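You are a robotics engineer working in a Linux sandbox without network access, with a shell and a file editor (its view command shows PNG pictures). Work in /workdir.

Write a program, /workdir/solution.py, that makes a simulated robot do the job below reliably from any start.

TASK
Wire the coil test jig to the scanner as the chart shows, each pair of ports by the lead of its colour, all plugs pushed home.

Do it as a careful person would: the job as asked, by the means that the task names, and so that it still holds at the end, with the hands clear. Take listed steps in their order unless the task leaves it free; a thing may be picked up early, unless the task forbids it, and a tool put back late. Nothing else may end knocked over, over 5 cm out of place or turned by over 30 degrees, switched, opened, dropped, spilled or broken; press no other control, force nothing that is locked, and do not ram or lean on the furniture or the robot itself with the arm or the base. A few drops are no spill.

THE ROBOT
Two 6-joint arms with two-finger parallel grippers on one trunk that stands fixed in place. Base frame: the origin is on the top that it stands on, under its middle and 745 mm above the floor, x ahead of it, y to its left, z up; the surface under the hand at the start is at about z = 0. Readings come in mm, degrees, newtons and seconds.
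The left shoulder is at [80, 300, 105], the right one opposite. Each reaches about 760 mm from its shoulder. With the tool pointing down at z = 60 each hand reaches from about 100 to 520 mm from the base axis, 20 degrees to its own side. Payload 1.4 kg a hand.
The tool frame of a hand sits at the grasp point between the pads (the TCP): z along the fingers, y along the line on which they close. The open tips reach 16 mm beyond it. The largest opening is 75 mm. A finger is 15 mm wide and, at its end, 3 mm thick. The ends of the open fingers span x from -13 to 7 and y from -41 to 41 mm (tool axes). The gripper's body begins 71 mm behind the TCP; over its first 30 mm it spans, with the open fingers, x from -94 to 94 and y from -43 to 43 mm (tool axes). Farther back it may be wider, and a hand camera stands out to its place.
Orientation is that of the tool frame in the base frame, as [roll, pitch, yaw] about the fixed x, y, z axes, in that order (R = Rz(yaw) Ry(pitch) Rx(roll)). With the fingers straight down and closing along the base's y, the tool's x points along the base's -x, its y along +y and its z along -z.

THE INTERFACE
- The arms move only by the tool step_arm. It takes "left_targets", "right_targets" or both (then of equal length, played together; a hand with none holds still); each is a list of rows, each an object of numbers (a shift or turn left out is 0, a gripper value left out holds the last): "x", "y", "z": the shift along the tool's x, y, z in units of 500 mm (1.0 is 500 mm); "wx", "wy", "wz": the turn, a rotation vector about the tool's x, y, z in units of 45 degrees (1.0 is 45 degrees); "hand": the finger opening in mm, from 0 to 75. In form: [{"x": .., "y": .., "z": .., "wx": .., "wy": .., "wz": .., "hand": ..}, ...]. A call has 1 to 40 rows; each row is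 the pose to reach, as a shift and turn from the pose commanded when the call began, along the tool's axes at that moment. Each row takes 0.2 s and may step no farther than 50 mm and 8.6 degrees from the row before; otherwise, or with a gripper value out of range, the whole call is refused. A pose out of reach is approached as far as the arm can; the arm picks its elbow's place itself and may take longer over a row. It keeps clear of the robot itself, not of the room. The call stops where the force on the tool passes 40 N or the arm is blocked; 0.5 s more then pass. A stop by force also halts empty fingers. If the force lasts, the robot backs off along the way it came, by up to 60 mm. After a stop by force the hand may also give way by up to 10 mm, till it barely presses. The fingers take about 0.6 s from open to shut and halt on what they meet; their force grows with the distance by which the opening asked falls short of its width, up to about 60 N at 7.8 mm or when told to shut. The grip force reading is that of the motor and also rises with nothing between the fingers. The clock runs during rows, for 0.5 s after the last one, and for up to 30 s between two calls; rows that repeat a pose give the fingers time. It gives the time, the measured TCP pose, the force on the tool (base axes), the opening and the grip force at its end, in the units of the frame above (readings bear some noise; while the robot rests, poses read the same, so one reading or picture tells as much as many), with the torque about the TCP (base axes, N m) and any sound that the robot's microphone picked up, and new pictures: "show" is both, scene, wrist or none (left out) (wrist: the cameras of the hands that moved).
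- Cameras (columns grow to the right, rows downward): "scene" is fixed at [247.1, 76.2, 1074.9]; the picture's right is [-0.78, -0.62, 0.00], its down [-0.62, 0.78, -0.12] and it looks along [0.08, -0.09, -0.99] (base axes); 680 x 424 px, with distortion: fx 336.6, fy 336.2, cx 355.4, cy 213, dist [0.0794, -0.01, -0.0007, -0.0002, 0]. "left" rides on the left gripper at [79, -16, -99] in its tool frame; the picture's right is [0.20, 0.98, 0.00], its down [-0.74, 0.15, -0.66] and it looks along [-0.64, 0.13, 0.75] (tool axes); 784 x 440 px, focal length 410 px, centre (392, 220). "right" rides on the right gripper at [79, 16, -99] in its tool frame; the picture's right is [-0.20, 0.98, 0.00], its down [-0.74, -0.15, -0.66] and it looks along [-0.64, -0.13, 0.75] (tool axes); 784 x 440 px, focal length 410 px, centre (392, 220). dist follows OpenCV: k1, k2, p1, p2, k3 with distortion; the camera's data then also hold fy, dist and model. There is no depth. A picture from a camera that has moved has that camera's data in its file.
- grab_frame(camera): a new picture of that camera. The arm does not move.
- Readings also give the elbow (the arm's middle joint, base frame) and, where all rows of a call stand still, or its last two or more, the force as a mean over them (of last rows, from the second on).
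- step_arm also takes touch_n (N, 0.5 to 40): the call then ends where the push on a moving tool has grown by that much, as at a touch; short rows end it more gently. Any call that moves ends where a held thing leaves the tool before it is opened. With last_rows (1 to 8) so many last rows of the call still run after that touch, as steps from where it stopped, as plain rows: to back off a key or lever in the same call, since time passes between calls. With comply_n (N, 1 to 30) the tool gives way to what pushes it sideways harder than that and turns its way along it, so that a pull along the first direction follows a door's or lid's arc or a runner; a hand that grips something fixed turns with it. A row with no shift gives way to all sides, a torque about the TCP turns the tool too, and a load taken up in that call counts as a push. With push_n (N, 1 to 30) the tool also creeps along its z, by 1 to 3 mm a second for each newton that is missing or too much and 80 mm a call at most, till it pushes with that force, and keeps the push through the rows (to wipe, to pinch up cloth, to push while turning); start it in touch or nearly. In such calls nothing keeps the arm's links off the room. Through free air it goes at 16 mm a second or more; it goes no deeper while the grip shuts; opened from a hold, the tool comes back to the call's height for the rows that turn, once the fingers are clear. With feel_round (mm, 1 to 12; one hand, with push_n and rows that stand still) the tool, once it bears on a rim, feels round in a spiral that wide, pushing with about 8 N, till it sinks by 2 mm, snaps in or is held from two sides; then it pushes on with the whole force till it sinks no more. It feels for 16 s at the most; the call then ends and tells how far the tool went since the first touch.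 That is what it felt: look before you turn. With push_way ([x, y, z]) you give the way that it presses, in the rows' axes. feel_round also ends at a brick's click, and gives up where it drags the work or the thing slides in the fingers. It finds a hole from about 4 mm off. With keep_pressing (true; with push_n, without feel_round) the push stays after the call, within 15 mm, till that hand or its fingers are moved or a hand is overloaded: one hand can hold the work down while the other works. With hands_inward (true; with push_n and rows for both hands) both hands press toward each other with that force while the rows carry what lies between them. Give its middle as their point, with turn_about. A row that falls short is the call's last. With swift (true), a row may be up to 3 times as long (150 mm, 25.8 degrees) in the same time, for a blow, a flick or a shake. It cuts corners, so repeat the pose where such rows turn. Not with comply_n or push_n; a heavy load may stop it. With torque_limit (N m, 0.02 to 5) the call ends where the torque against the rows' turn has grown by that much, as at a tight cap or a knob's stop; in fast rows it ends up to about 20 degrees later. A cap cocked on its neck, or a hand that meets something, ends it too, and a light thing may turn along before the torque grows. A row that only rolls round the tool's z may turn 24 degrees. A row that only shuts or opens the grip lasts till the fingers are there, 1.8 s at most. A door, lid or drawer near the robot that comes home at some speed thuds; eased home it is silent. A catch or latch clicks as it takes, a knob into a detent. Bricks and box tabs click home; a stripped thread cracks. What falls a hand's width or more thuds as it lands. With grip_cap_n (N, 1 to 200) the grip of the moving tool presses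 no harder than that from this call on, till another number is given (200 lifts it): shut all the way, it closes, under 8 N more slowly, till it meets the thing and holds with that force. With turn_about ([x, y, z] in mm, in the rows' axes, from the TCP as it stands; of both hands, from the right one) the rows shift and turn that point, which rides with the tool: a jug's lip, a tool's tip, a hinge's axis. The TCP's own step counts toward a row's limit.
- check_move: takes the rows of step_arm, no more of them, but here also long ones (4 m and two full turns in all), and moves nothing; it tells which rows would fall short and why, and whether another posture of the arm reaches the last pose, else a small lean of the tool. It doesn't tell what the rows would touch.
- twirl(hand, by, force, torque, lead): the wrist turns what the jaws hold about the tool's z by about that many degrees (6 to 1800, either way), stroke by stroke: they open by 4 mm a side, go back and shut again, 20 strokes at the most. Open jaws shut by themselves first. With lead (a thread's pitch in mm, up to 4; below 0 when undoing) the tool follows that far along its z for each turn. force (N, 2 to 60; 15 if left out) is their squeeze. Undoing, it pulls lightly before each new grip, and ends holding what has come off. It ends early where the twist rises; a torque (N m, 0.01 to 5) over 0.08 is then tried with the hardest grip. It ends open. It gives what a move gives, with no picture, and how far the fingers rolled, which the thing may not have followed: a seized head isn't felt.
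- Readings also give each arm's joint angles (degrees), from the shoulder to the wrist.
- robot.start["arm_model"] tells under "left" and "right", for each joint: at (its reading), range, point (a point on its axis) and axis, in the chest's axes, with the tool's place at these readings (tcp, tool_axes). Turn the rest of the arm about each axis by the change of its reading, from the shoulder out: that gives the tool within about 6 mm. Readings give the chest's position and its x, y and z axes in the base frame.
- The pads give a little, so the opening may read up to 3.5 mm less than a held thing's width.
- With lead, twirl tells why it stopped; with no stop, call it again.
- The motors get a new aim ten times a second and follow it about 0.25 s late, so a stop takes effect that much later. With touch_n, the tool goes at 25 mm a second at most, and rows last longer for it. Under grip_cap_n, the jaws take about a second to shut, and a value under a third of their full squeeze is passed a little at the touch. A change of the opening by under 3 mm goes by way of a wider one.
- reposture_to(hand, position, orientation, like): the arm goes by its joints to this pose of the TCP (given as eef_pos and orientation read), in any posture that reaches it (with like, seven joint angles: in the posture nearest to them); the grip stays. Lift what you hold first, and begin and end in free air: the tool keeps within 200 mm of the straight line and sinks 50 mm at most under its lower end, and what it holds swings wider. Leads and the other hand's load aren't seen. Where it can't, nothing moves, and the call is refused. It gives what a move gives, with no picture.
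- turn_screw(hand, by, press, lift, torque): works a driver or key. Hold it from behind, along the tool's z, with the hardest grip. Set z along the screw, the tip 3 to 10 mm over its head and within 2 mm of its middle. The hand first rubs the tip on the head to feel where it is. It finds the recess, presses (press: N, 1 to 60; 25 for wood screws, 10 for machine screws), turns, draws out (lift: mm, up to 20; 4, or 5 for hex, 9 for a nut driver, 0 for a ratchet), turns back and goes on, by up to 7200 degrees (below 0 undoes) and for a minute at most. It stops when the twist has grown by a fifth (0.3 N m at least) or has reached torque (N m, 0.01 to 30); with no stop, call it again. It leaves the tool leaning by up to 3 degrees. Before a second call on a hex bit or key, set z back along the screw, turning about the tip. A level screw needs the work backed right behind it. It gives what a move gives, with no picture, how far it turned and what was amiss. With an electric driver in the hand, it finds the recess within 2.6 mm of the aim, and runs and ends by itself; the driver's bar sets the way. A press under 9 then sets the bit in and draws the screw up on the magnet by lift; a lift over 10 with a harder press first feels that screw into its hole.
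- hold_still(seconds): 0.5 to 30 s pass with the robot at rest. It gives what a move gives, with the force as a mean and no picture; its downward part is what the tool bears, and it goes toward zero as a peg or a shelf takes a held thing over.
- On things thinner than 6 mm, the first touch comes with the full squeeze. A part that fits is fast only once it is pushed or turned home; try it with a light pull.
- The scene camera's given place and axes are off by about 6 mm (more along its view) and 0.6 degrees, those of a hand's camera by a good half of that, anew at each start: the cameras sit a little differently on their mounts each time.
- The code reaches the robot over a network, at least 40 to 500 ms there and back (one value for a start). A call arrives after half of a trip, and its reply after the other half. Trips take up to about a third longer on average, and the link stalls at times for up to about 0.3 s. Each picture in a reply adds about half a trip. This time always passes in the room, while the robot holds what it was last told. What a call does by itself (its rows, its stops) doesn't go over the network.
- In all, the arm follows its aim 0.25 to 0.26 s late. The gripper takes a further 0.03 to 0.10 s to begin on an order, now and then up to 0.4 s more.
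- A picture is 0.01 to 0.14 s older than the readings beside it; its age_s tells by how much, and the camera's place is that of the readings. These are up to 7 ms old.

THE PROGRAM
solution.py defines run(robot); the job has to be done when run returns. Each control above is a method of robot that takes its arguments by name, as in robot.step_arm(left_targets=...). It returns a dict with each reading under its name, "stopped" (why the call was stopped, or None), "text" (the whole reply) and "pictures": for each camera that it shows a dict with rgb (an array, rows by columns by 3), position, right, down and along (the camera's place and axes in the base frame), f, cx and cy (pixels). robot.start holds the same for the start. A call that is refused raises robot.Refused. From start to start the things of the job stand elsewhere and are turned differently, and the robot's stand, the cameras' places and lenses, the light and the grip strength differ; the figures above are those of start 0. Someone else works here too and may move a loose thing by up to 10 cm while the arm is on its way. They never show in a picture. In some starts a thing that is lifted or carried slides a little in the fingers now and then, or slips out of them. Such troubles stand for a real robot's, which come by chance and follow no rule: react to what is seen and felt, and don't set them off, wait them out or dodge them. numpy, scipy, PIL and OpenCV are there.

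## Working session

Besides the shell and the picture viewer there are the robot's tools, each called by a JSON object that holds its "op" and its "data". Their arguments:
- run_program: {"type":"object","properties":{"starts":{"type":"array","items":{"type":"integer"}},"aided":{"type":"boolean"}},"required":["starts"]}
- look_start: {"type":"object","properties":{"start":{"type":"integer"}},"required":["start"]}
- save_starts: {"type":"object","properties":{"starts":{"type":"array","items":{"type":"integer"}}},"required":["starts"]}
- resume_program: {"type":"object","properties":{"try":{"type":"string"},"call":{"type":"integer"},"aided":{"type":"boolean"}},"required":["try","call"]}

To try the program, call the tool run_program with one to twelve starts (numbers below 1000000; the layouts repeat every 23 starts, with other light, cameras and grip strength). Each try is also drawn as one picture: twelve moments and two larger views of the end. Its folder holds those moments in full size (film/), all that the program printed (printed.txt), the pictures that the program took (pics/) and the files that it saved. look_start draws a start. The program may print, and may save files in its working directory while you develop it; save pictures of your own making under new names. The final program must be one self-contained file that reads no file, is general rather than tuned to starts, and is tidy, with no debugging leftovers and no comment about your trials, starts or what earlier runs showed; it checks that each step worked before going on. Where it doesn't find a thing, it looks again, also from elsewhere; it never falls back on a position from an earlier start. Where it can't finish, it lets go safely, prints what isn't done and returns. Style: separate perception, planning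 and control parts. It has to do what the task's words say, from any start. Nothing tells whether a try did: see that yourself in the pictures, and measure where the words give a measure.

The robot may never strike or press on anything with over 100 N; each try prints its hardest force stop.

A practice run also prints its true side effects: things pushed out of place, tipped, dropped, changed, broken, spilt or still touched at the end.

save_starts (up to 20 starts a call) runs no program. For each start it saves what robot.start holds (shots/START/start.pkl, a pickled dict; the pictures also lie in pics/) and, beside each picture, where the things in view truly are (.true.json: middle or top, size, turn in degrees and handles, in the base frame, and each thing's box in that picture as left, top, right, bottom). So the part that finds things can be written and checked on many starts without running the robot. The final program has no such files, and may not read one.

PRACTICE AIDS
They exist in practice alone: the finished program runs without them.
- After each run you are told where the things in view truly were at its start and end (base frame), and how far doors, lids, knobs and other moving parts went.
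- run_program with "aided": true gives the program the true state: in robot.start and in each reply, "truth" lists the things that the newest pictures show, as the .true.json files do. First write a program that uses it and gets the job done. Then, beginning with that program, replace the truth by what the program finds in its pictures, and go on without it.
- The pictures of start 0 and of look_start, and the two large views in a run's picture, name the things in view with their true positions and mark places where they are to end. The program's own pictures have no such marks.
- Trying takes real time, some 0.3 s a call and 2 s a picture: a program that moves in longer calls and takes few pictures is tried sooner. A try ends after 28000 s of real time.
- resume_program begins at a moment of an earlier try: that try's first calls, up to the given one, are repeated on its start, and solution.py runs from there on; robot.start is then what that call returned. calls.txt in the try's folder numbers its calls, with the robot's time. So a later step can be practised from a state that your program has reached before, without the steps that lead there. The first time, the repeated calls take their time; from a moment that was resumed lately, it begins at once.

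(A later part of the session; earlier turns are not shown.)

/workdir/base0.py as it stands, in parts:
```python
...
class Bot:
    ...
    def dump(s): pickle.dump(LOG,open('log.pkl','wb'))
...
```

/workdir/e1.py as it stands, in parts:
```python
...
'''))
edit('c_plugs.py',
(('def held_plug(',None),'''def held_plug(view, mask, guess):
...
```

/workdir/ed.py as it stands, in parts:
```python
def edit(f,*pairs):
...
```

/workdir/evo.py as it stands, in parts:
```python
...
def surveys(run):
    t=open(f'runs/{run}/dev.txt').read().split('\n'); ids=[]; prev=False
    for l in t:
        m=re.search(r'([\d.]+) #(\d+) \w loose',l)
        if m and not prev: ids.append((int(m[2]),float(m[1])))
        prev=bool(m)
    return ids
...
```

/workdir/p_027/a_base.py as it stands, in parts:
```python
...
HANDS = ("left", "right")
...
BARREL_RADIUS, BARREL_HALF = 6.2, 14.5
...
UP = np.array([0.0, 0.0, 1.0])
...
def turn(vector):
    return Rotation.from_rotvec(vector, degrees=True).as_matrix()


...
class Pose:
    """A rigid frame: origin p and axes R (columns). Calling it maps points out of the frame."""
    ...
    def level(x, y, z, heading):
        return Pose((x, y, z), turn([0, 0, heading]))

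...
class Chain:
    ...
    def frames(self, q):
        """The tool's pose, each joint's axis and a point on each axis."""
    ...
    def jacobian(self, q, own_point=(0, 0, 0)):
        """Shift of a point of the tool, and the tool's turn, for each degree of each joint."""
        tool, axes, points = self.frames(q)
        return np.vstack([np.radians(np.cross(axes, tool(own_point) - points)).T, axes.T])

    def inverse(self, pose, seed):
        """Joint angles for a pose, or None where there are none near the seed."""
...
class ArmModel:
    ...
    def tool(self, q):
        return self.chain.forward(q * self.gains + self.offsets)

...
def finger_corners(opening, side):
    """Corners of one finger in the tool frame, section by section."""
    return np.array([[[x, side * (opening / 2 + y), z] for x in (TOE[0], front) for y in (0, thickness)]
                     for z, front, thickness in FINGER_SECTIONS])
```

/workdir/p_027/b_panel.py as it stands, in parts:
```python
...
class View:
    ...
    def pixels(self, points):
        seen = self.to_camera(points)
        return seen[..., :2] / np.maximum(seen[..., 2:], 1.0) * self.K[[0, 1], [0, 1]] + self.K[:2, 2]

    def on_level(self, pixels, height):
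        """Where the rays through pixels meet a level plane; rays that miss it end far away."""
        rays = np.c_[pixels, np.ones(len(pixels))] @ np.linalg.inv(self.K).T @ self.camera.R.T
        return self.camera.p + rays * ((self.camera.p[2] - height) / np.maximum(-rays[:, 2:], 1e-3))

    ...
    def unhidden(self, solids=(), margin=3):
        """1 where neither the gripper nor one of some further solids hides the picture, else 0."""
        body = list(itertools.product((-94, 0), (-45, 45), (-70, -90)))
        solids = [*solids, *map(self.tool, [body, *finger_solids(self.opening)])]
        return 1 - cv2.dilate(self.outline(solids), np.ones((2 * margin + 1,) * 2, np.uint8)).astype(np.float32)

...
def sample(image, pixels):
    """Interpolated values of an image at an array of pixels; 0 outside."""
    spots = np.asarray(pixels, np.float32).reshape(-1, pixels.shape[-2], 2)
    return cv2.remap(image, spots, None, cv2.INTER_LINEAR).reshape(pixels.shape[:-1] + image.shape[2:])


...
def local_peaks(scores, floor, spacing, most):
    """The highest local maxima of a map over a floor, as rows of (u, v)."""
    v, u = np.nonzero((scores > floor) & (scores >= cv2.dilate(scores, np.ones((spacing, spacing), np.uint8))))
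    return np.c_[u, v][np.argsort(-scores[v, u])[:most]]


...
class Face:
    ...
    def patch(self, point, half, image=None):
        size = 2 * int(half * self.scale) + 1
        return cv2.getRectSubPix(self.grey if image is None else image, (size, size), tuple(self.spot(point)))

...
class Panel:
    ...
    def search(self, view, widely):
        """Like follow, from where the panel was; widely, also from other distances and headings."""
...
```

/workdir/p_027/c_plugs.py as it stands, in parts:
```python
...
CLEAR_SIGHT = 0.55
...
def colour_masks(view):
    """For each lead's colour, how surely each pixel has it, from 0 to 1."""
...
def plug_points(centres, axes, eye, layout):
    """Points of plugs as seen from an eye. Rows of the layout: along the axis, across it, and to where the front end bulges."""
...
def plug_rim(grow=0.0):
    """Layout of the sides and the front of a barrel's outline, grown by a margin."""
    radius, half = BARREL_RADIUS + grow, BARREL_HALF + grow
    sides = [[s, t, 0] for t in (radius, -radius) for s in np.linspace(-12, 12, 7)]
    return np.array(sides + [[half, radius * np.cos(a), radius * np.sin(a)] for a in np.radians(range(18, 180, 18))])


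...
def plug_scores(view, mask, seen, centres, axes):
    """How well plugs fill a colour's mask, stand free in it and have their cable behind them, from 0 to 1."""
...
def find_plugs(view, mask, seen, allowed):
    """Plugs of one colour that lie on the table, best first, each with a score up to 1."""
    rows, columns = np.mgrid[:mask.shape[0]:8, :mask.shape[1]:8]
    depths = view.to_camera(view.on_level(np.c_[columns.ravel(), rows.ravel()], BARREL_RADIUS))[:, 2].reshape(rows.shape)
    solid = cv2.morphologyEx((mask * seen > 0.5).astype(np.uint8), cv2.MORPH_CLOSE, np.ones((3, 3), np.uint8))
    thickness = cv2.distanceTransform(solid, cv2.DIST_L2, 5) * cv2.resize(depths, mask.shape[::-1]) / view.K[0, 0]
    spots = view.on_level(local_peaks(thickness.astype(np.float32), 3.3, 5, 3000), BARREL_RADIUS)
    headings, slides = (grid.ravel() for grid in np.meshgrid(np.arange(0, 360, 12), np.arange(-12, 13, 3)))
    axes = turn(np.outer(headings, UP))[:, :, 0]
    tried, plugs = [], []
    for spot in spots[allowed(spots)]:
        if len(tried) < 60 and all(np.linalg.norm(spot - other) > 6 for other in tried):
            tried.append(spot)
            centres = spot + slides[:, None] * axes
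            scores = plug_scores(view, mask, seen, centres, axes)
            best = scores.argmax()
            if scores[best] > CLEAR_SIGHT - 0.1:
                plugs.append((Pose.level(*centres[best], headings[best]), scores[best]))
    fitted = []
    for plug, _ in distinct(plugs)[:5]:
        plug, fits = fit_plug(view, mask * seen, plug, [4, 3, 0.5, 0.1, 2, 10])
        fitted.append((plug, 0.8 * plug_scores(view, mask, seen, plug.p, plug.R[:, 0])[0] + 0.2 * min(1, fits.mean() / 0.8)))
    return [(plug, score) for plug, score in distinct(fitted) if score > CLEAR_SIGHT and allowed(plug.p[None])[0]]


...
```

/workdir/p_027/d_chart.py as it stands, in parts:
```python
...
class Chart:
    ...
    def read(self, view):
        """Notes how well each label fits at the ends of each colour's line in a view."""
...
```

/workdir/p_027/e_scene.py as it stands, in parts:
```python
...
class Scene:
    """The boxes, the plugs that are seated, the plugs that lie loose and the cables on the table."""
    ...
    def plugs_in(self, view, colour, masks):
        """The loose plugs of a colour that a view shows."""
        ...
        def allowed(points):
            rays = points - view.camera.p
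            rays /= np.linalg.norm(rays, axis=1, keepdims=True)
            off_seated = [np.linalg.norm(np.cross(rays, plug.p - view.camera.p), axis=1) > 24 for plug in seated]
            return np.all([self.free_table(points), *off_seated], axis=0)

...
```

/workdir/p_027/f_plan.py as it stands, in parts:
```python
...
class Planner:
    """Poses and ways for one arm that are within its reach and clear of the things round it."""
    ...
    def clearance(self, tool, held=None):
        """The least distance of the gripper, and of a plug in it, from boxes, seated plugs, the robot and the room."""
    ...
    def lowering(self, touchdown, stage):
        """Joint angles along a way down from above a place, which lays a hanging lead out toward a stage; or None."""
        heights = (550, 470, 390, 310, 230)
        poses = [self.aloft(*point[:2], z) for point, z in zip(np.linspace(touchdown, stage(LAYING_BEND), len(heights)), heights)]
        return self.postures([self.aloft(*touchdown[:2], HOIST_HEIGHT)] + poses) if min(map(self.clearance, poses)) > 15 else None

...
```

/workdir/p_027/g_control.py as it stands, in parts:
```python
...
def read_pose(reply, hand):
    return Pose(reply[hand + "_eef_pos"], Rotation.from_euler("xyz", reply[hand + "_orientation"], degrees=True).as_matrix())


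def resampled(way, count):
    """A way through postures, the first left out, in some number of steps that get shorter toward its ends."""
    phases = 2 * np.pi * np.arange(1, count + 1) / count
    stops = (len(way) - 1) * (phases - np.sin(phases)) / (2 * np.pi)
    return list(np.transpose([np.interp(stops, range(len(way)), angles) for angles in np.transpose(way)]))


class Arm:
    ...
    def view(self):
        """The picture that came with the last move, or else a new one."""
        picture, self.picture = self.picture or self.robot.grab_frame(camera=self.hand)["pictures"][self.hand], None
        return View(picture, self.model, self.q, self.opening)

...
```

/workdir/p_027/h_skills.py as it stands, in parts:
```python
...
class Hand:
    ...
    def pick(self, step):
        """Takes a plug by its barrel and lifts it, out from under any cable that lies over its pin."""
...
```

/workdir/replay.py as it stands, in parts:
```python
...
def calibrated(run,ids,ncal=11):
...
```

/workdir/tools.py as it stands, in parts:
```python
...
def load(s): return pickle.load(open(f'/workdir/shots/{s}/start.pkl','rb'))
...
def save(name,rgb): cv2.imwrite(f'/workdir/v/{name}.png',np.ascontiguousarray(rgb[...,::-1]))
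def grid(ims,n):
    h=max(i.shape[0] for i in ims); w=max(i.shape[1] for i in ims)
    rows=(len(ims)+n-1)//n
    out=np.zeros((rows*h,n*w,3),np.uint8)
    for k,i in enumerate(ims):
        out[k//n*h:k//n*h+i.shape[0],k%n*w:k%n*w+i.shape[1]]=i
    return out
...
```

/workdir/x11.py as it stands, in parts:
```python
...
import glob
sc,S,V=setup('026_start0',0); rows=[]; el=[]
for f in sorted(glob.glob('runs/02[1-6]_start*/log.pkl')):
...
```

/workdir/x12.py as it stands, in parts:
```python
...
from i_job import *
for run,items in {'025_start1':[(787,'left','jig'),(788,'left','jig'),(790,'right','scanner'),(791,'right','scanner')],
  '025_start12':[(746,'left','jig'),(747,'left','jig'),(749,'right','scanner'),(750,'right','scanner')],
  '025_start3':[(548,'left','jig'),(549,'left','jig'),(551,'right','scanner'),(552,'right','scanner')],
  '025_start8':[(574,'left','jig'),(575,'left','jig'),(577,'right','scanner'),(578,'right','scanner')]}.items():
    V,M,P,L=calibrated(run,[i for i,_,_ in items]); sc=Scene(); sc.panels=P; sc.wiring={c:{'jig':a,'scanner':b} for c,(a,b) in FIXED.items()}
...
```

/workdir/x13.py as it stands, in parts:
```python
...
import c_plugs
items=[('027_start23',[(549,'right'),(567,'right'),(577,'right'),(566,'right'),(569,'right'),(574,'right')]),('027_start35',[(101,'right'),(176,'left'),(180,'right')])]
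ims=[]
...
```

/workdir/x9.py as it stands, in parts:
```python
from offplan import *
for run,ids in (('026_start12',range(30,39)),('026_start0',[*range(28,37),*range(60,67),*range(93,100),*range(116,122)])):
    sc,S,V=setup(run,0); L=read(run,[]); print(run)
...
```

View /workdir/v/a.png

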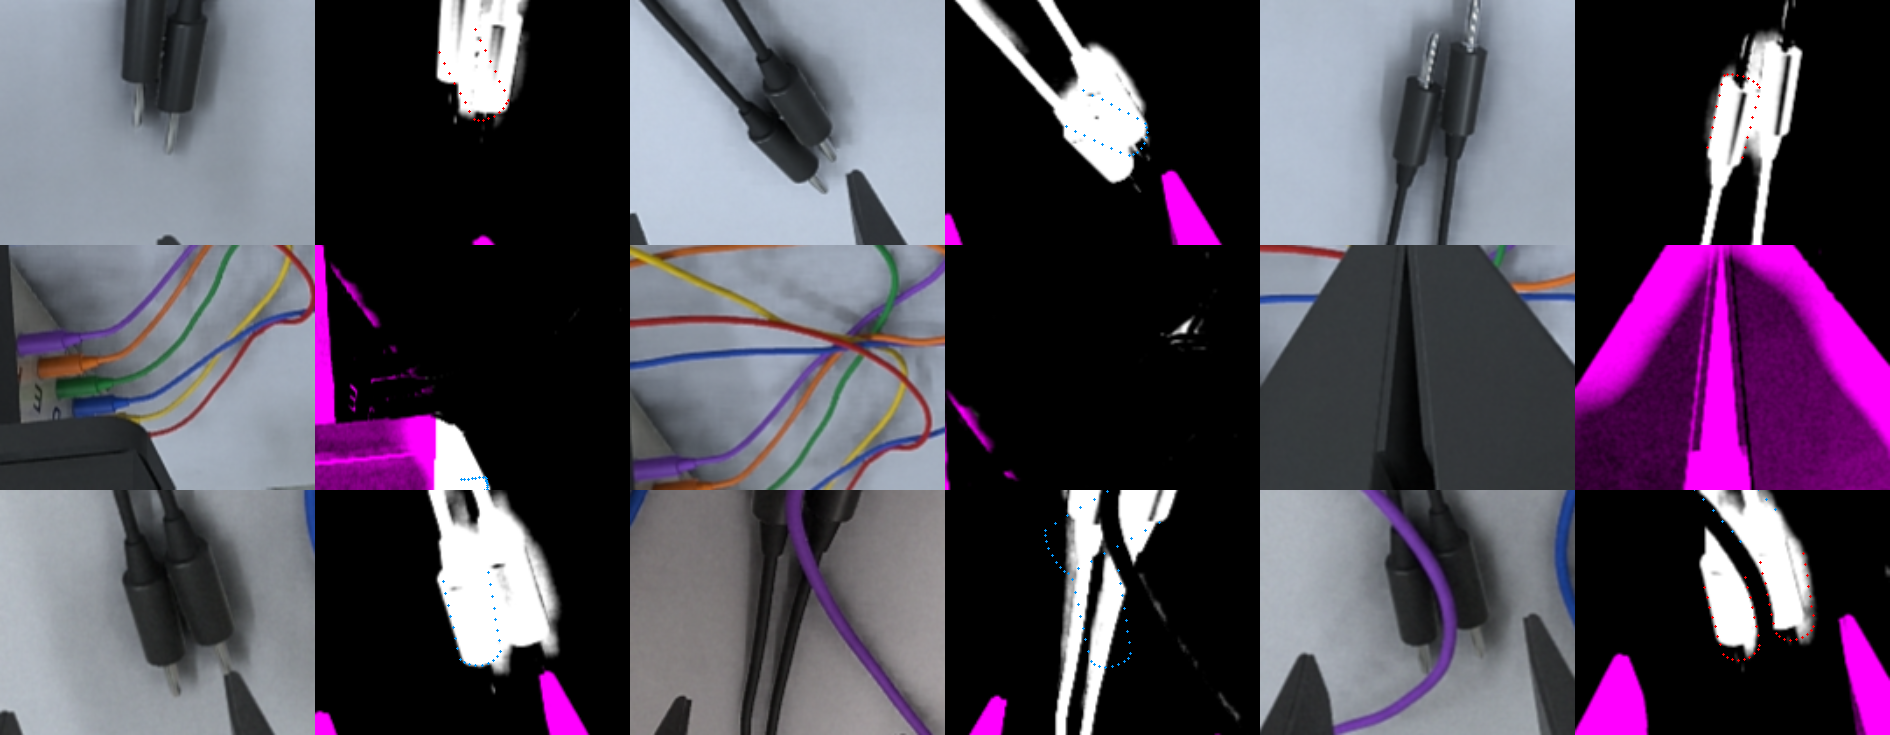

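```bash
cd /workdir; export OMP_NUM_THREADS=1; cat > x14.py <<'E'
from evo import *
from i_job import *
import c_plugs,re,glob
# collect views with black plugs: survey-listed black positions
D=[]
for run in ['027_start23','027_start35','027_start24','027_start42','025_start1','025_start3','025_start8','025_start12','026_start0','026_start19','026_start1','026_start12']:
    T=open(f'runs/{run}/dev.txt').read().split('\n'); ids=[]
    S=[(int(m[1]),[tuple(map(int,x)) for x in re.findall(r'\((-?\d+),(-?\d+),(-?\d+);',m[2])]) for l in T if (m:=re.search(r'#(\d+) \w loose.*bla(\S+)',l))]
    seen=[]; pick=[]
    for i,ps in S:
        if ps and not any(np.hypot(ps[0][0]-q[0],ps[0][1]-q[1])<25 for q in seen): seen+=ps; pick.append((i,ps[0]))
    for n,l in enumerate(T):
        if 'inspect' in l and n+1<len(T) and 'black' in T[n+1]:
            m=re.search(r'black \[ *(-?[\d.]+) +(-?[\d.]+)',T[n+1]); pick.append((int(re.search(r'#(\d+)',l)[1]),(float(m[1]),float(m[2]))))
    V,M,P,L=calibrated(run,sorted({j for i,_ in pick for j in (i,i-1)}))
    for i,p in pick:
        c=[(np.linalg.norm(v.camera.p-[p[0],p[1],0]),k,v) for k,v in V.items() if k[0] in (i,i-1) and np.all(np.abs(v.pixels(np.array([p[0],p[1],6.]))-[392,220])<[380,210]) and v.to_camera([p[0],p[1],6])[2]>0 and sample(v.unhidden(),v.pixels(np.array([[p[0],p[1],6.]])))[0]>.5]
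        if c: _,k,v=min(c,key=lambda t:t[0]); D.append((run,k,v,np.array([p[0],p[1],6.]),P))
print(len(D)); pickle.dump(D,open('blk.pkl','wb'))
ims=[]
for run,k,v,p,P in D:
    white=np.float32(np.percentile(v.grey,85)); val=cv2.GaussianBlur(v.rgb,(0,0),.5).max(2)/white
    around=cv2.blur(cv2.dilate(cv2.medianBlur(v.grey,9),np.ones((45,45),np.uint8)),(25,25))/white
    r=np.float32(val/np.maximum(around,.6)); c=v.pixels(p); s=v.to_camera(p)[2]/410
    w=int(80/s); cr=lambda im:cv2.resize(cv2.getRectSubPix(im,(w,w),tuple(map(float,c))),(120,120),interpolation=cv2.INTER_CUBIC)
    f=cv2.applyColorMap(np.uint8(np.clip(cr(r)/.7,0,1)*255),cv2.COLORMAP_JET)[...,::-1]
    im=np.hstack([gam(cr(v.rgb),.7),f]).copy(); cv2.putText(im,f'{len(ims)}',(2,12),0,.45,(255,0,255),1); ims.append(im)
save('a',grid(ims,8))
E
python x14.py
```

```text
38
```

View /workdir/v/a.png

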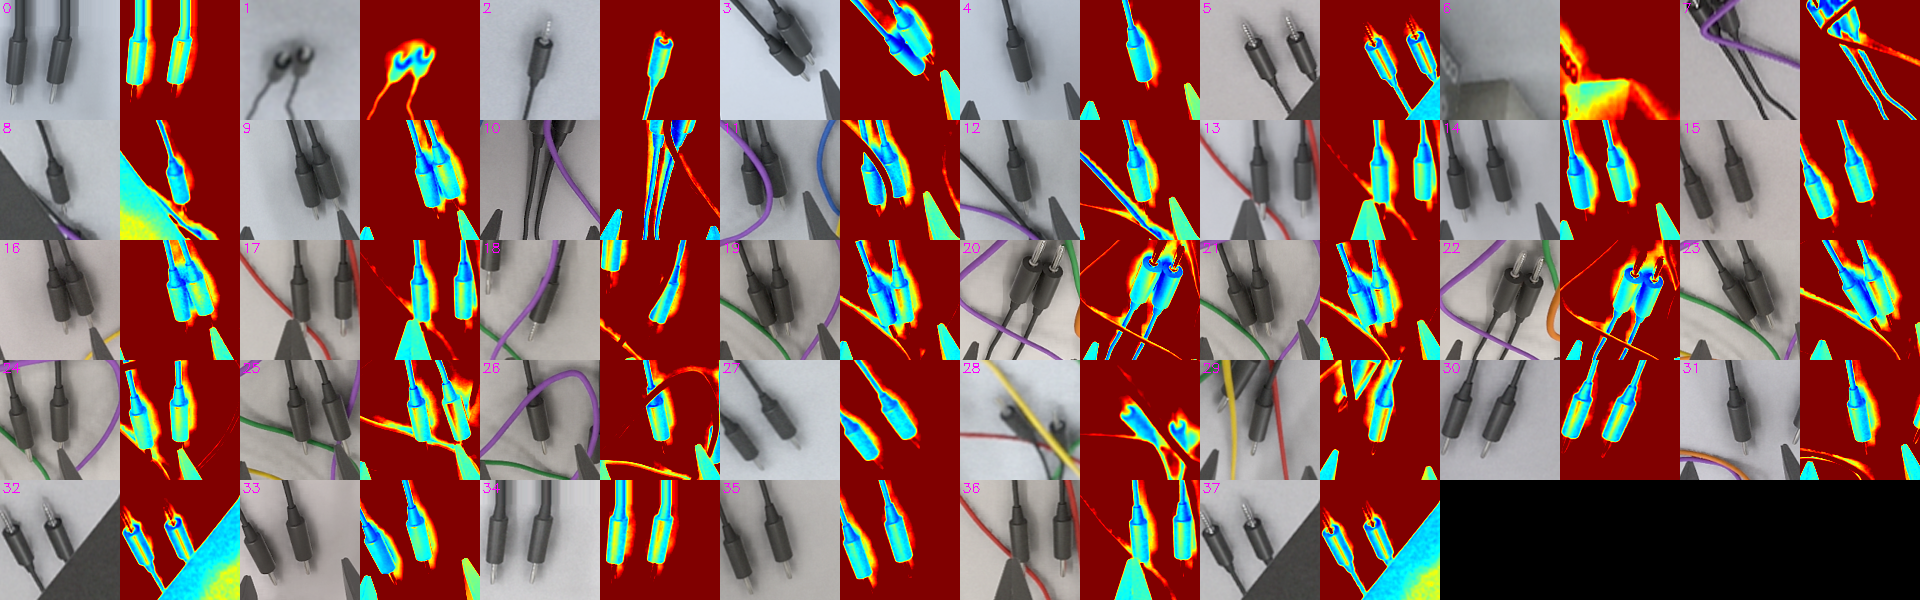

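```bash
cd /workdir; export OMP_NUM_THREADS=1; python - <<'E'
from ed import edit
edit('c_plugs.py',
(('    spots = view.on_level(local_peaks(thickness','    fitted = []'),'''    peaks = local_peaks(thickness.astype(np.float32), 3.3, 5, 3000)
    spots, widths = view.on_level(peaks, BARREL_RADIUS), thickness[peaks[:, 1], peaks[:, 0]]
    headings, slides = (grid.ravel() for grid in np.meshgrid(np.arange(0, 360, 12), np.arange(-12, 13, 3)))
    axes = turn(np.outer(headings, UP))[:, :, 0]
    tried, plugs = [], []
    for spot, half_width in itertools.compress(zip(spots, widths), allowed(spots)):
        if len(tried) < 60 and all(np.linalg.norm(spot - other) > 6 for other in tried):
            tried.append(spot)
            pair = 1.4 * BARREL_RADIUS < half_width < 3 * BARREL_RADIUS
            for aside in np.array([0, 1, -1] if pair else [0]) * (half_width - BARREL_RADIUS):
                centres = spot + slides[:, None] * axes + aside * np.cross(UP, axes)
                scores = plug_scores(view, mask, seen, centres, axes)
                best = scores.argmax()
                if scores[best] > CLEAR_SIGHT - 0.1:
                    plugs.append((Pose.level(*centres[best], headings[best]), scores[best]))
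'''),
('each with a score up to 1."""','each with a score up to 1. Two that touch make one wide patch."""'))
E
cat > x15.py <<'E'
from evo import *
from i_job import *
import c_plugs,sys
D=pickle.load(open('blk.pkl','rb'))
V,M,P,L=calibrated('027_start23',[549,577,570,550]); D+=[('',0,V[(549,'right')],np.array([210,-277,6.]),P),('',0,V[(577,'right')],np.array([205,-335,6.]),P)]
hi,wd=map(float,sys.argv[1:3]); ims=[]; out=[]
for run,k,v,p,P in D:
    sc=Scene(); sc.panels=P; m=colour_masks(v)
    white=np.float32(np.percentile(v.grey,85)); hue,sat,val=cv2.split(cv2.cvtColor(cv2.GaussianBlur(v.rgb,(0,0),.5)/white,cv2.COLOR_RGB2HSV))
    vivid=np.clip((sat-.25)/.2,0,1)*np.clip((sat*val-.06)/.06,0,1)
    around=cv2.blur(cv2.dilate(cv2.medianBlur(v.grey,9),np.ones((45,45),np.uint8)),(25,25))/white
    m['black']=(1-vivid)*np.clip((hi-val/np.maximum(around,.6))/wd,0,1)
    c_plugs.CLEAR_SIGHT=.45; f=sc.plugs_in(v,'black',m); c=v.pixels(p); s=v.to_camera(p)[2]/410; w=int(90/s); Z=230
    im=gam(cv2.resize(cv2.getRectSubPix(v.rgb,(w,w),tuple(map(float,c))),(Z,Z),interpolation=cv2.INTER_CUBIC),.7).copy()
    for q,sv in f:
        for o in (v.pixels(plug_points(q.p,q.R[:,0],v.camera.p,plug_rim())[0])-c+(w-1)/2+.5)*Z/w: cv2.circle(im,tuple(np.int32(o).tolist()),1,(255,0,0) if sv>.55 else (0,200,255),-1)
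    cv2.putText(im,f'{len(ims)} '+' '.join('%.2f'%sv+('' if np.linalg.norm(q.p-p)<60 else '!') for q,sv in f),(2,12),0,.45,(0,0,255),1); ims.append(im)
    out.append(f[0][1] if f else .4)
print(np.round(out,2),np.mean(out)); save('a',grid(ims,8))
E
python x15.py 0.6 0.22; python x15.py 0.5 0.15; python x15.py 0.54 0.18
```

```text
[0.84 0.65 0.98 0.68 0.84 0.94 0.66 0.59 0.72 0.67 0.4  0.71 0.77 0.85 0.82 0.98 0.67 0.86 0.78 0.59 0.7  0.62 0.7  0.58 0.81 0.77 0.72 0.94 0.75 0.79 0.99 0.9  0.89 0.84 0.85 0.99 0.83 0.94 0.62 0.61] 0.7709948456287383
[0.85 0.57 0.97 0.71 0.87 0.97 0.54 0.61 0.76 0.7  0.4  0.69 0.86 0.86 0.88 0.98 0.71 0.84 0.75 0.49 0.75 0.52 0.64 0.7  0.83 0.77 0.66 0.95 0.77 0.79 0.97 0.89 0.92 0.93 0.84 0.99 0.82 0.96 0.61 0.6 ] 0.7728029078245162
[0.85 0.62 0.98 0.69 0.87 0.96 0.7  0.59 0.76 0.69 0.4  0.69 0.83 0.87 0.86 0.98 0.69 0.85 0.76 0.53 0.73 0.5  0.56 0.67 0.81 0.78 0.66 0.95 0.75 0.78 0.98 0.91 0.91 0.9  0.85 0.99 0.82 0.96 0.53 0.56] 0.7691131292283535
```

View /workdir/v/a.png

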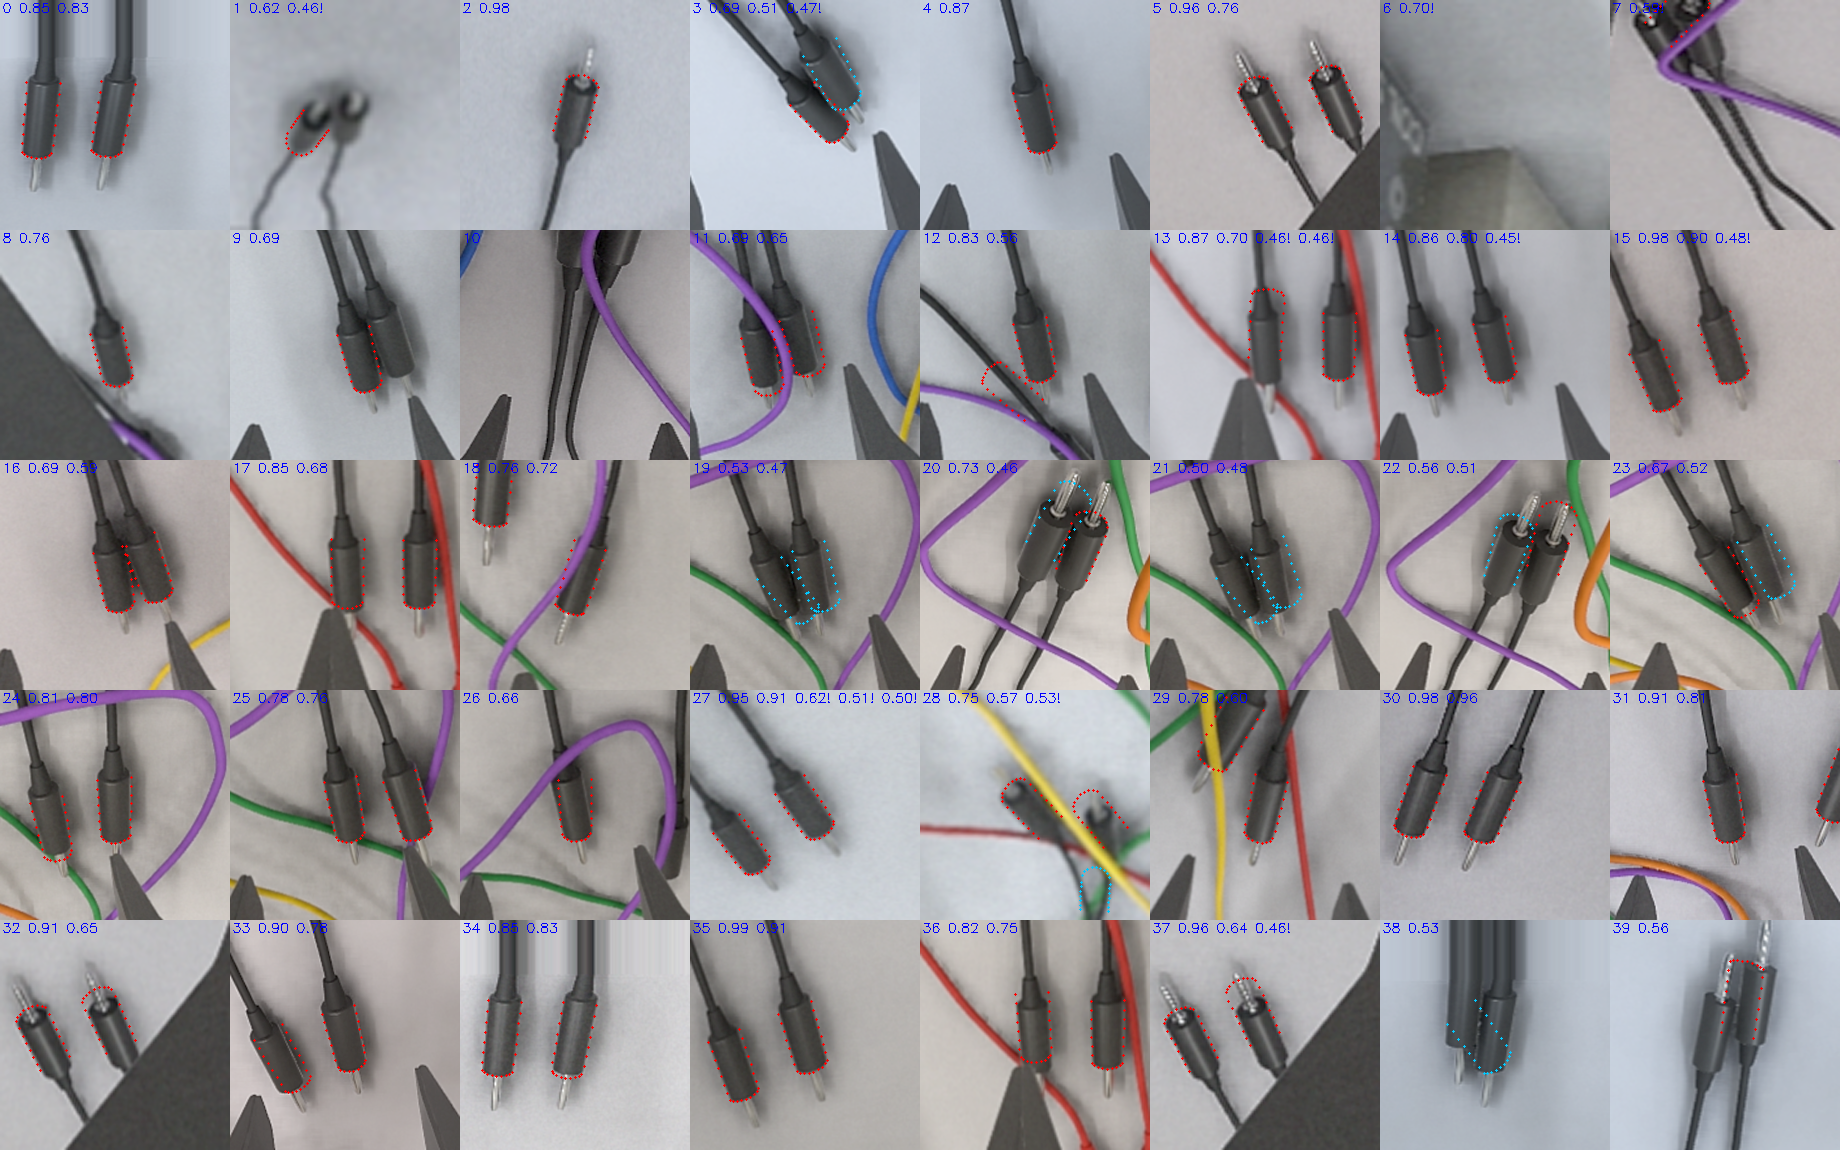

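```bash
cd /workdir; export OMP_NUM_THREADS=1; cat tools.py | head -30; cat > x16.py <<'E'
from evo import *
from i_job import *
import re,glob
def qof(M,h,rep):
    ch=M[h].chain; r=np.array(rep[h+'_joint angles'])[ch.used]; q=ch.inverse(read_pose(rep,h),r); return r if q is None else q
if __name__=='__main__':
  for f in sorted(glob.glob('runs/02[4-7]*/dev.txt')):
    run=f.split('/')[1]; T=open(f).read().split('\n')
    for n,l in enumerate(T):
        if 'cable off' in l:
            g=next((x for x in T[n+1:n+4] if 'gripped' in x),None)
            if not g: continue
            i=int(re.search(r'#(\d+)',g)[1]); h='left' if g.split()[2]=='l' else 'right'
            V,M,P,L=calibrated(run,[]); s=''
            for j in (i-2,i-1,i):
                t=M[h].tool(qof(M,h,L[j][2])); tips=t(np.vstack([finger_corners(L[j][2][h+'_grip_width'],sd)[0] for sd in (1,-1)]))
                s+=' | z %.1f,%.1f Fz %.1f'%(tips[:4,2].min(),tips[4:,2].min(),L[j][2][h+'_contact_force'][2])
            print(run,i,h[0],t.p[:2].round(),'tilt %d'%np.degrees(np.arccos(-t.R[2,2])),l.split()[-1],'w',g.split()[-1],s)
E
python x16.py
```

```text
import pickle, json, numpy as np, cv2
def load(s): return pickle.load(open(f'/workdir/shots/{s}/start.pkl','rb'))
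def truth(s): return json.load(open(f'/workdir/shots/{s}/pics/000_scene.true.json'))['things']
def save(name,rgb): cv2.imwrite(f'/workdir/v/{name}.png',np.ascontiguousarray(rgb[...,::-1]))
def grid(ims,n):
    h=max(i.shape[0] for i in ims); w=max(i.shape[1] for i in ims)
    rows=(len(ims)+n-1)//n
    out=np.zeros((rows*h,n*w,3),np.uint8)
    for k,i in enumerate(ims):
        out[k//n*h:k//n*h+i.shape[0],k%n*w:k%n*w+i.shape[1]]=i
    return out
def pic(run,n,c):
    im=cv2.imread(f'/workdir/runs/{run}/pics/{n:03d}_{c}.png')[...,::-1]
    return im if c=='scene' else im[::-1,::-1]
def zoom(im,x0,y0,x1,y1,k): return cv2.resize(np.ascontiguousarray(im[y0:y1,x0:x1]),None,fx=k,fy=k,interpolation=cv2.INTER_CUBIC)
def gam(im,g=0.6): return (255*(im/255.)**g).astype(np.uint8)
import sys; sys.path.insert(0,'/workdir/src')
from rec import read
def sheet(run,ids=None,cams=('left','right'),k=1,crop=None,n=3,name='a'):
    L=read(run,ids); ims=[]
    for i,(nm,kw,o) in enumerate(L):
        if ids is not None and i not in ids: continue
        for c,p in (o.get('pictures') or {}).items():
            if c in cams and (i or ids):
                im=p['rgb'] if c=='scene' else p['rgb'][::-1,::-1]
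                if crop: im=im[crop[1]:crop[3],crop[0]:crop[2]]
                im=cv2.resize(np.ascontiguousarray(im),None,fx=k,fy=k,interpolation=cv2.INTER_AREA if k<1 else cv2.INTER_CUBIC); cv2.putText(im,f'{i}{c[0]}',(5,20),0,.7,(255,0,255),2); ims.append(im)
    save(name,grid(ims,n))
024_start12 470 r [ 242. -173.] tilt 0 2.0 w 1.7  | z 11.0,10.2 Fz -0.4 | z 1.6,1.8 Fz 7.1 | z 1.8,1.7 Fz 2.2
024_start12 527 r [168. -19.] tilt 0 5.0 w 1.2  | z 9.3,9.4 Fz -1.2 | z 2.0,2.0 Fz 6.3 | z 1.9,1.9 Fz 2.2
024_start16 152 r [ 434. -265.] tilt 0 3.0 w 1.4  | z 12.0,12.1 Fz 0.1 | z -1.4,-1.6 Fz 1.3 | z -1.4,-1.4 Fz -0.5
024_start16 166 r [ 335. -319.] tilt 0 0.0 w 2.4  | z 8.6,9.4 Fz 0.4 | z -0.6,-0.5 Fz 1.9 | z -0.4,-0.4 Fz 0.5
024_start16 178 r [ 283. -360.] tilt 0 -1.0 w 3.4  | z 10.0,10.6 Fz -0.5 | z 0.7,0.5 Fz 4.0 | z 0.5,0.6 Fz 2.0
024_start16 422 l [254. 335.] tilt 0 -11.0 w 3.4  | z 8.8,8.7 Fz 0.2 | z 1.8,1.7 Fz 7.0 | z 1.7,1.7 Fz 4.1
024_start16 438 r [261. -89.] tilt 0 -2.0 w 2.0  | z 10.0,10.0 Fz 0.4 | z 0.1,0.1 Fz 2.4 | z 0.2,0.2 Fz 0.7
024_start16 526 l [245. 407.] tilt 1 -11.0 w 3.1  | z 9.3,9.1 Fz 0.1 | z 4.6,4.5 Fz 10.3 | z 5.3,5.4 Fz 4.3
024_start3 404 r [328. -14.] tilt 0 -5.0 w 1.8  | z 8.2,7.9 Fz -1.4 | z 4.3,4.4 Fz 4.3 | z 4.6,4.7 Fz 0.7
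024_start3 443 r [ 287. -219.] tilt 0 0.0 w 2.2  | z 8.8,9.5 Fz -1.3 | z 1.9,1.8 Fz 4.6 | z 2.1,2.1 Fz 1.8
024_start3 461 r [ 314. -241.] tilt 0 -1.0 w 2.4  | z 9.7,10.7 Fz -0.9 | z 1.7,1.7 Fz 3.9 | z 1.7,1.7 Fz 1.0
025_start1 376 r [ 237. -148.] tilt 0 -2.0 w 1.2  | z 9.2,8.7 Fz -0.1 | z 1.6,1.6 Fz 5.4 | z 1.5,1.5 Fz 2.8
025_start1 478 l [241.  60.] tilt 0 2.0 w 0.9  | z 10.4,9.7 Fz 0.1 | z 5.5,5.5 Fz 6.4 | z 3.3,3.3 Fz 0.1
025_start1 714 r [ 272. -207.] tilt 0 0.0 w 1.2  | z 10.8,10.2 Fz -0.5 | z 0.8,0.9 Fz 4.5 | z 0.8,0.7 Fz 2.2
025_start12 198 l [330. 259.] tilt 0 0.0 w 2.0  | z 10.1,9.3 Fz 0.1 | z 1.0,0.8 Fz 4.7 | z 1.4,1.3 Fz 1.9
025_start12 214 l [335. 346.] tilt 2 -10.0 w 1.7  | z 12.4,12.4 Fz 1.3 | z 5.5,5.7 Fz 7.7 | z 6.3,6.5 Fz 2.9
025_start12 517 l [324. 380.] tilt 1 -3.0 w 2.0  | z 10.5,10.3 Fz 0.0 | z 4.0,3.9 Fz 8.3 | z 4.1,4.2 Fz 2.8
025_start12 529 l [287. 327.] tilt 1 1.0 w 0.0  | z 14.4,13.6 Fz 4.6 | z 12.5,12.8 Fz 15.8 | z 9.5,9.6 Fz 0.0
025_start3 378 l [284. 162.] tilt 0 -1.0 w 1.1  | z 10.1,10.5 Fz 0.4 | z 2.8,2.7 Fz 6.5 | z 2.6,2.5 Fz 2.2
027_start23 228 l [ 160. -160.] tilt 38 0.0 w 0.0  | z 9.8,9.9 Fz -1.3 | z 6.8,6.9 Fz 6.0 | z 8.1,8.1 Fz 0.3
027_start23 241 l [ 158. -133.] tilt 20 1.0 w 0.0  | z 12.6,12.8 Fz 0.2 | z 7.0,7.1 Fz 5.0 | z 7.2,7.3 Fz 2.7
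027_start23 559 r [ 194. -371.] tilt 0 -7.0 w 1.1  | z 10.0,10.1 Fz -1.3 | z 0.3,0.4 Fz 7.2 | z 0.6,0.6 Fz 5.4
027_start35 184 r [277. -92.] tilt 0 -2.0 w 1.5  | z 8.9,9.6 Fz 0.0 | z 0.6,0.7 Fz 2.5 | z 0.5,0.5 Fz 2.3
027_start42 531 l [ 159. -170.] tilt 38 3.0 w 0.0  | z 12.4,12.5 Fz 0.8 | z 10.6,10.5 Fz 6.8 | z 11.0,11.0 Fz 2.2
027_start42 544 l [ 180. -153.] tilt 20 8.0 w 1.3  | z 10.2,10.6 Fz 0.9 | z 9.4,9.2 Fz 5.3 | z 9.8,9.7 Fz 0.8
```

```bash
cd /workdir; export OMP_NUM_THREADS=1; cat > x17.py <<'E'
from x16 import *
run='027_start42'; V,M,P,L=calibrated(run,[]); h='right'
for j in range(24,34):
    nm,kw,o=L[j]; t=M[h].tool(qof(M,h,o)); print(j,nm,{k:len(v) for k,v in kw.items() if 'targets' in k},t.p.round(),np.round(o[h+'_joint angles']),np.round(o['right_elbow']),o['clock'])
print(M[h].chain.limits.T)
sc=Scene(); sc.panels=P
import types
pl=Planner(types.SimpleNamespace(hand=h,model=M[h]),sc)
st=Pose.level(175,180,6,75); W=pl.lowering(np.array([160,-160.,0]),st)
for q in W: print(q.round(),M[h].tool(q).p.round())
cmd=None
for q in resampled(W,26)[6:14]:
    t=M[h].tool(q); print(q.round(),t.p.round(),'clear',pl.clearance(t).round(), M[h].chain.frames(q)[2][2:4].round().tolist())
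print(L[28][2]['text'][:600])
E
python x17.py
```

```text
24 step_arm {'right_targets': 4} [ 311. -223.  529.] [ 17. -38.   0.  89.  21.  87.  -6.] [ -75. -341.  314.] 76.6
25 step_arm {'right_targets': 8} [ 304. -217.  625.] [ 18. -34.   0.  88.  -5.  86.  -6.] [ -62. -339.  323.] 78.8
26 step_arm {'right_targets': 24} [ 160. -164.  629.] [ 48. -45.   0.  86.   7.  83.  -2.] [ -51. -425.  291.] 84.3
27 step_arm {'left_targets': 14} [ 159. -163.  629.] [ 48. -45.   0.  86.   7.  83.  -2.] [ -52. -425.  291.] 87.8
28 step_arm {'right_targets': 30} [ 158. -154.  536.] [ 50. -48.   0.  87.  32.  82.  -3.] [ -54. -436.  281.] 90.5
29 reposture_to {} [ 156. -152.  535.] [ 50. -48.   0.  87.  32.  81.  -3.] [ -53. -436.  281.] 91.3
30 hold_still {} [ 157. -153.  535.] [ 51. -48.   0.  87.  32.  82.  -3.] [ -52. -437.  281.] 92.6
31 step_arm {'right_targets': 3} [ 211. -107.  475.] [ 48. -39.   0.  88.  37.  79. -14.] [ -38. -408.  310.] 94.0
32 step_arm {'right_targets': 3} [254. -84. 419.] [ 42. -31.   0.  89.  41.  73. -27.] [ -26. -379.  331.] 95.3
33 step_arm {'right_targets': 3} [292. -74. 358.] [ 38. -23.   0.  90.  46.  68. -39.] [  -5. -351.  348.] 96.5
[[-148.  -88.    2.  -88.    2. -118.]
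 [ 173.  118.  175.   88.  178.  118.]]
[ 54. -45.  86.   7.  87.  -5.] [ 160. -160.  630.]
[ 55. -48.  86.  30.  87.  -5.] [ 160. -160.  550.]
[ 63. -46.  89.  42.  87.  -5.] [ 152. -118.  470.]
[ 69. -41.  97.  46.  87.  -5.] [144. -77. 390.]
[ 73. -33. 102.  47.  87.  -5.] [136. -35. 310.]
[ 77. -25. 112.  38.  87.  -5.] [128.   6. 230.]
[ 54. -47.  86.  19.  87.  -5.] [ 162. -157.  587.] clear 165.0 [[-40.0, -440.0, 286.0], [23.0, -351.0, 514.0]]
[ 55. -47.  86.  25.  87.  -5.] [ 161. -158.  567.] clear 166.0 [[-41.0, -442.0, 284.0], [20.0, -356.0, 513.0]]
[ 55. -48.  86.  31.  87.  -5.] [ 160. -156.  544.] clear 165.0 [[-40.0, -445.0, 282.0], [19.0, -359.0, 512.0]]
[ 58. -47.  87.  35.  87.  -5.] [ 160. -141.  519.] clear 155.0 [[-32.0, -447.0, 285.0], [27.0, -352.0, 511.0]]
[ 61. -46.  88.  39.  87.  -5.] [ 156. -127.  491.] clear 146.0 [[-24.0, -449.0, 288.0], [35.0, -344.0, 509.0]]
[ 63. -45.  90.  42.  87.  -5.] [ 152. -113.  461.] clear 134.0 [[-15.0, -449.0, 291.0], [44.0, -332.0, 507.0]]
[ 66. -44.  93.  44.  87.  -5.] [150. -95. 430.] clear 117.0 [[-7.0, -448.0, 296.0], [54.0, -313.0, 501.0]]
[ 68. -42.  96.  45.  87.  -5.] [146. -81. 400.] clear 102.0 [[1.0, -445.0, 301.0], [62.0, -295.0, 494.0]]
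clock: 90.5
left_eef_pos: [281.3, 367.1, 154.7]
left_orientation: [178.5, 6.0, 163.4]
left_contact_force: [-0.4, 0.5, 0.1]
left_torque: [0.01, -0.03, -0.03]
left_grip_width: 74.9
left_grip_force: 0.1
left_joint angles: [-12.7, -5.8, 0.0, 102.6, 77.2, 88.4, -29.2]
left_elbow: [53.9, 299.1, 367.9]
right_eef_pos: [150.9, -157.5, 549.9]
right_orientation: [-16.6, 69.5, 41.4]
right_contact_force: [-0.3, 0.5, 1.5]
right_torque: [0.07, 0.0, 0.07]
right_grip_width: 10.7
right_grip_force: 58.8
right_joint angles: [50.1, -48.3, 0.0, 86.7, 31.7, 81.6, -3.1]
right_elbow: [-54.0, -435.9, 281.0]
right hand 
```

```bash
cd /workdir; export OMP_NUM_THREADS=1; cat > x18.py <<'E'
from x16 import *
run='027_start42'; V,M,P,L=calibrated(run,[]); h='right'
sc=Scene(); sc.panels=P
import types
pl=Planner(types.SimpleNamespace(hand=h,model=M[h]),sc); ch=M[h].chain
def sv(q):
    J=ch.jacobian(q); J[3:]*=3; return np.linalg.svd(J)[1][-1]
W=pl.lowering(np.array([160,-160.,0]),Pose.level(175,180,6,75))
for q in resampled(W,26)[3:16]:
    pts=ch.frames(q)[2]; print(q.round(),(np.linalg.norm(pts[3:,:2]-pts[0,:2],axis=1)).round(),'sv %.3f'%sv(q))
# all visited postures
for run in ['027_start42','027_start23','027_start24','027_start35']:
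    V,M,P,L=calibrated(run,[]); out=[]
    for j,(nm,kw,o) in enumerate(L):
        for h in HANDS:
            if h+'_targets' in kw:
                q=np.array(o[h+'_joint angles'])[ch.used]; ch=M[h].chain; out.append((round(sv(q),3),j,h[0],np.round(o[h+'_eef_pos']).tolist(),q.round().tolist()))
    print(run); [print('  ',x) for x in sorted(out)[:5]]
E
python x18.py
```

```text
[ 54. -45.  86.   9.  87.  -5.] [52. 21. 32.] sv 0.040
[ 54. -46.  86.  12.  87.  -5.] [55. 21. 32.] sv 0.032
[ 54. -46.  86.  15.  87.  -5.] [58. 20. 31.] sv 0.019
[ 54. -47.  86.  19.  87.  -5.] [63. 20. 30.] sv 0.000
[ 55. -47.  86.  25.  87.  -5.] [69. 21. 29.] sv 0.027
[ 55. -48.  86.  31.  87.  -5.] [72. 17. 30.] sv 0.026
[ 58. -47.  87.  35.  87.  -5.] [62.  1. 44.] sv 0.083
[ 61. -46.  88.  39.  87.  -5.] [50. 16. 57.] sv 0.190
[ 63. -45.  90.  42.  87.  -5.] [36. 36. 73.] sv 0.314
[ 66. -44.  93.  44.  87.  -5.] [15. 61. 94.] sv 0.473
[ 68. -42.  96.  45.  87.  -5.] [  6.  85. 114.] sv 0.613
[ 70. -39.  98.  46.  87.  -5.] [ 31. 113. 137.] sv 0.774
[ 72. -36. 100.  47.  87.  -5.] [ 57. 140. 159.] sv 0.924
027_start42
   (np.float64(0.014), 26, 'r', [149.0, -172.0, 643.0], [48.0, -45.0, 86.0, 7.0, 83.0, -2.0])
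   (np.float64(0.021), 28, 'r', [151.0, -158.0, 550.0], [50.0, -48.0, 87.0, 32.0, 82.0, -3.0])
   (np.float64(0.07), 467, 'r', [224.0, -227.0, 517.0], [24.0, -48.0, 87.0, 38.0, 88.0, -7.0])
   (np.float64(0.119), 104, 'l', [229.0, 225.0, 511.0], [26.0, -46.0, 86.0, 41.0, 93.0, 4.0])
   (np.float64(0.172), 378, 'l', [231.0, 212.0, 536.0], [26.0, -45.0, 87.0, 33.0, 90.0, 5.0])
027_start23
   (np.float64(0.196), 326, 'l', [230.0, 207.0, 496.0], [28.0, -46.0, 88.0, 41.0, 90.0, 1.0])
   (np.float64(0.225), 403, 'l', [222.0, 186.0, 497.0], [35.0, -46.0, 88.0, 40.0, 90.0, 2.0])
   (np.float64(0.24), 162, 'l', [226.0, 187.0, 526.0], [33.0, -45.0, 88.0, 33.0, 89.0, 2.0])
   (np.float64(0.279), 327, 'l', [230.0, 211.0, 628.0], [28.0, -42.0, 87.0, 7.0, 90.0, 1.0])
   (np.float64(0.304), 26, 'r', [132.0, -117.0, 626.0], [69.0, -41.0, 86.0, 8.0, 90.0, -1.0])
027_start24
   (np.float64(0.319), 327, 'r', [272.0, 138.0, 94.0], [65.0, 54.0, 31.0, 81.0, 90.0, -3.0])
   (np.float64(0.339), 98, 'r', [262.0, -231.0, 540.0], [19.0, -43.0, 88.0, 29.0, 90.0, 1.0])
   (np.float64(0.369), 51, 'r', [248.0, -191.0, 539.0], [30.0, -42.0, 88.0, 28.0, 90.0, 1.0])
   (np.float64(0.38), 171, 'l', [254.0, 245.0, 637.0], [17.0, -40.0, 88.0, 3.0, 92.0, 1.0])
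   (np.float64(0.385), 97, 'r', [257.0, -246.0, 413.0], [15.0, -46.0, 95.0, 51.0, 90.0, 0.0])
027_start35
   (np.float64(0.334), 40, 'l', [235.0, 179.0, 520.0], [36.0, -43.0, 88.0, 33.0, 93.0, 2.0])
   (np.float64(0.364), 301, 'l', [263.0, 232.0, 491.0], [21.0, -44.0, 89.0, 39.0, 93.0, 2.0])
   (np.float64(0.398), 39, 'l', [224.0, 187.0, 393.0], [35.0, -46.0, 95.0, 55.0, 91.0, 2.0])
   (np.float64(0.45), 41, 'l', [241.0, 180.0, 619.0], [35.0, -40.0, 88.0, 6.0, 92.0, 1.0])
   (np.float64(0.457), 42, 'l', [262.0, -200.0, 625.0], [69.0, 27.0, 32.0, -5.0, 92.0, 0.0])
```

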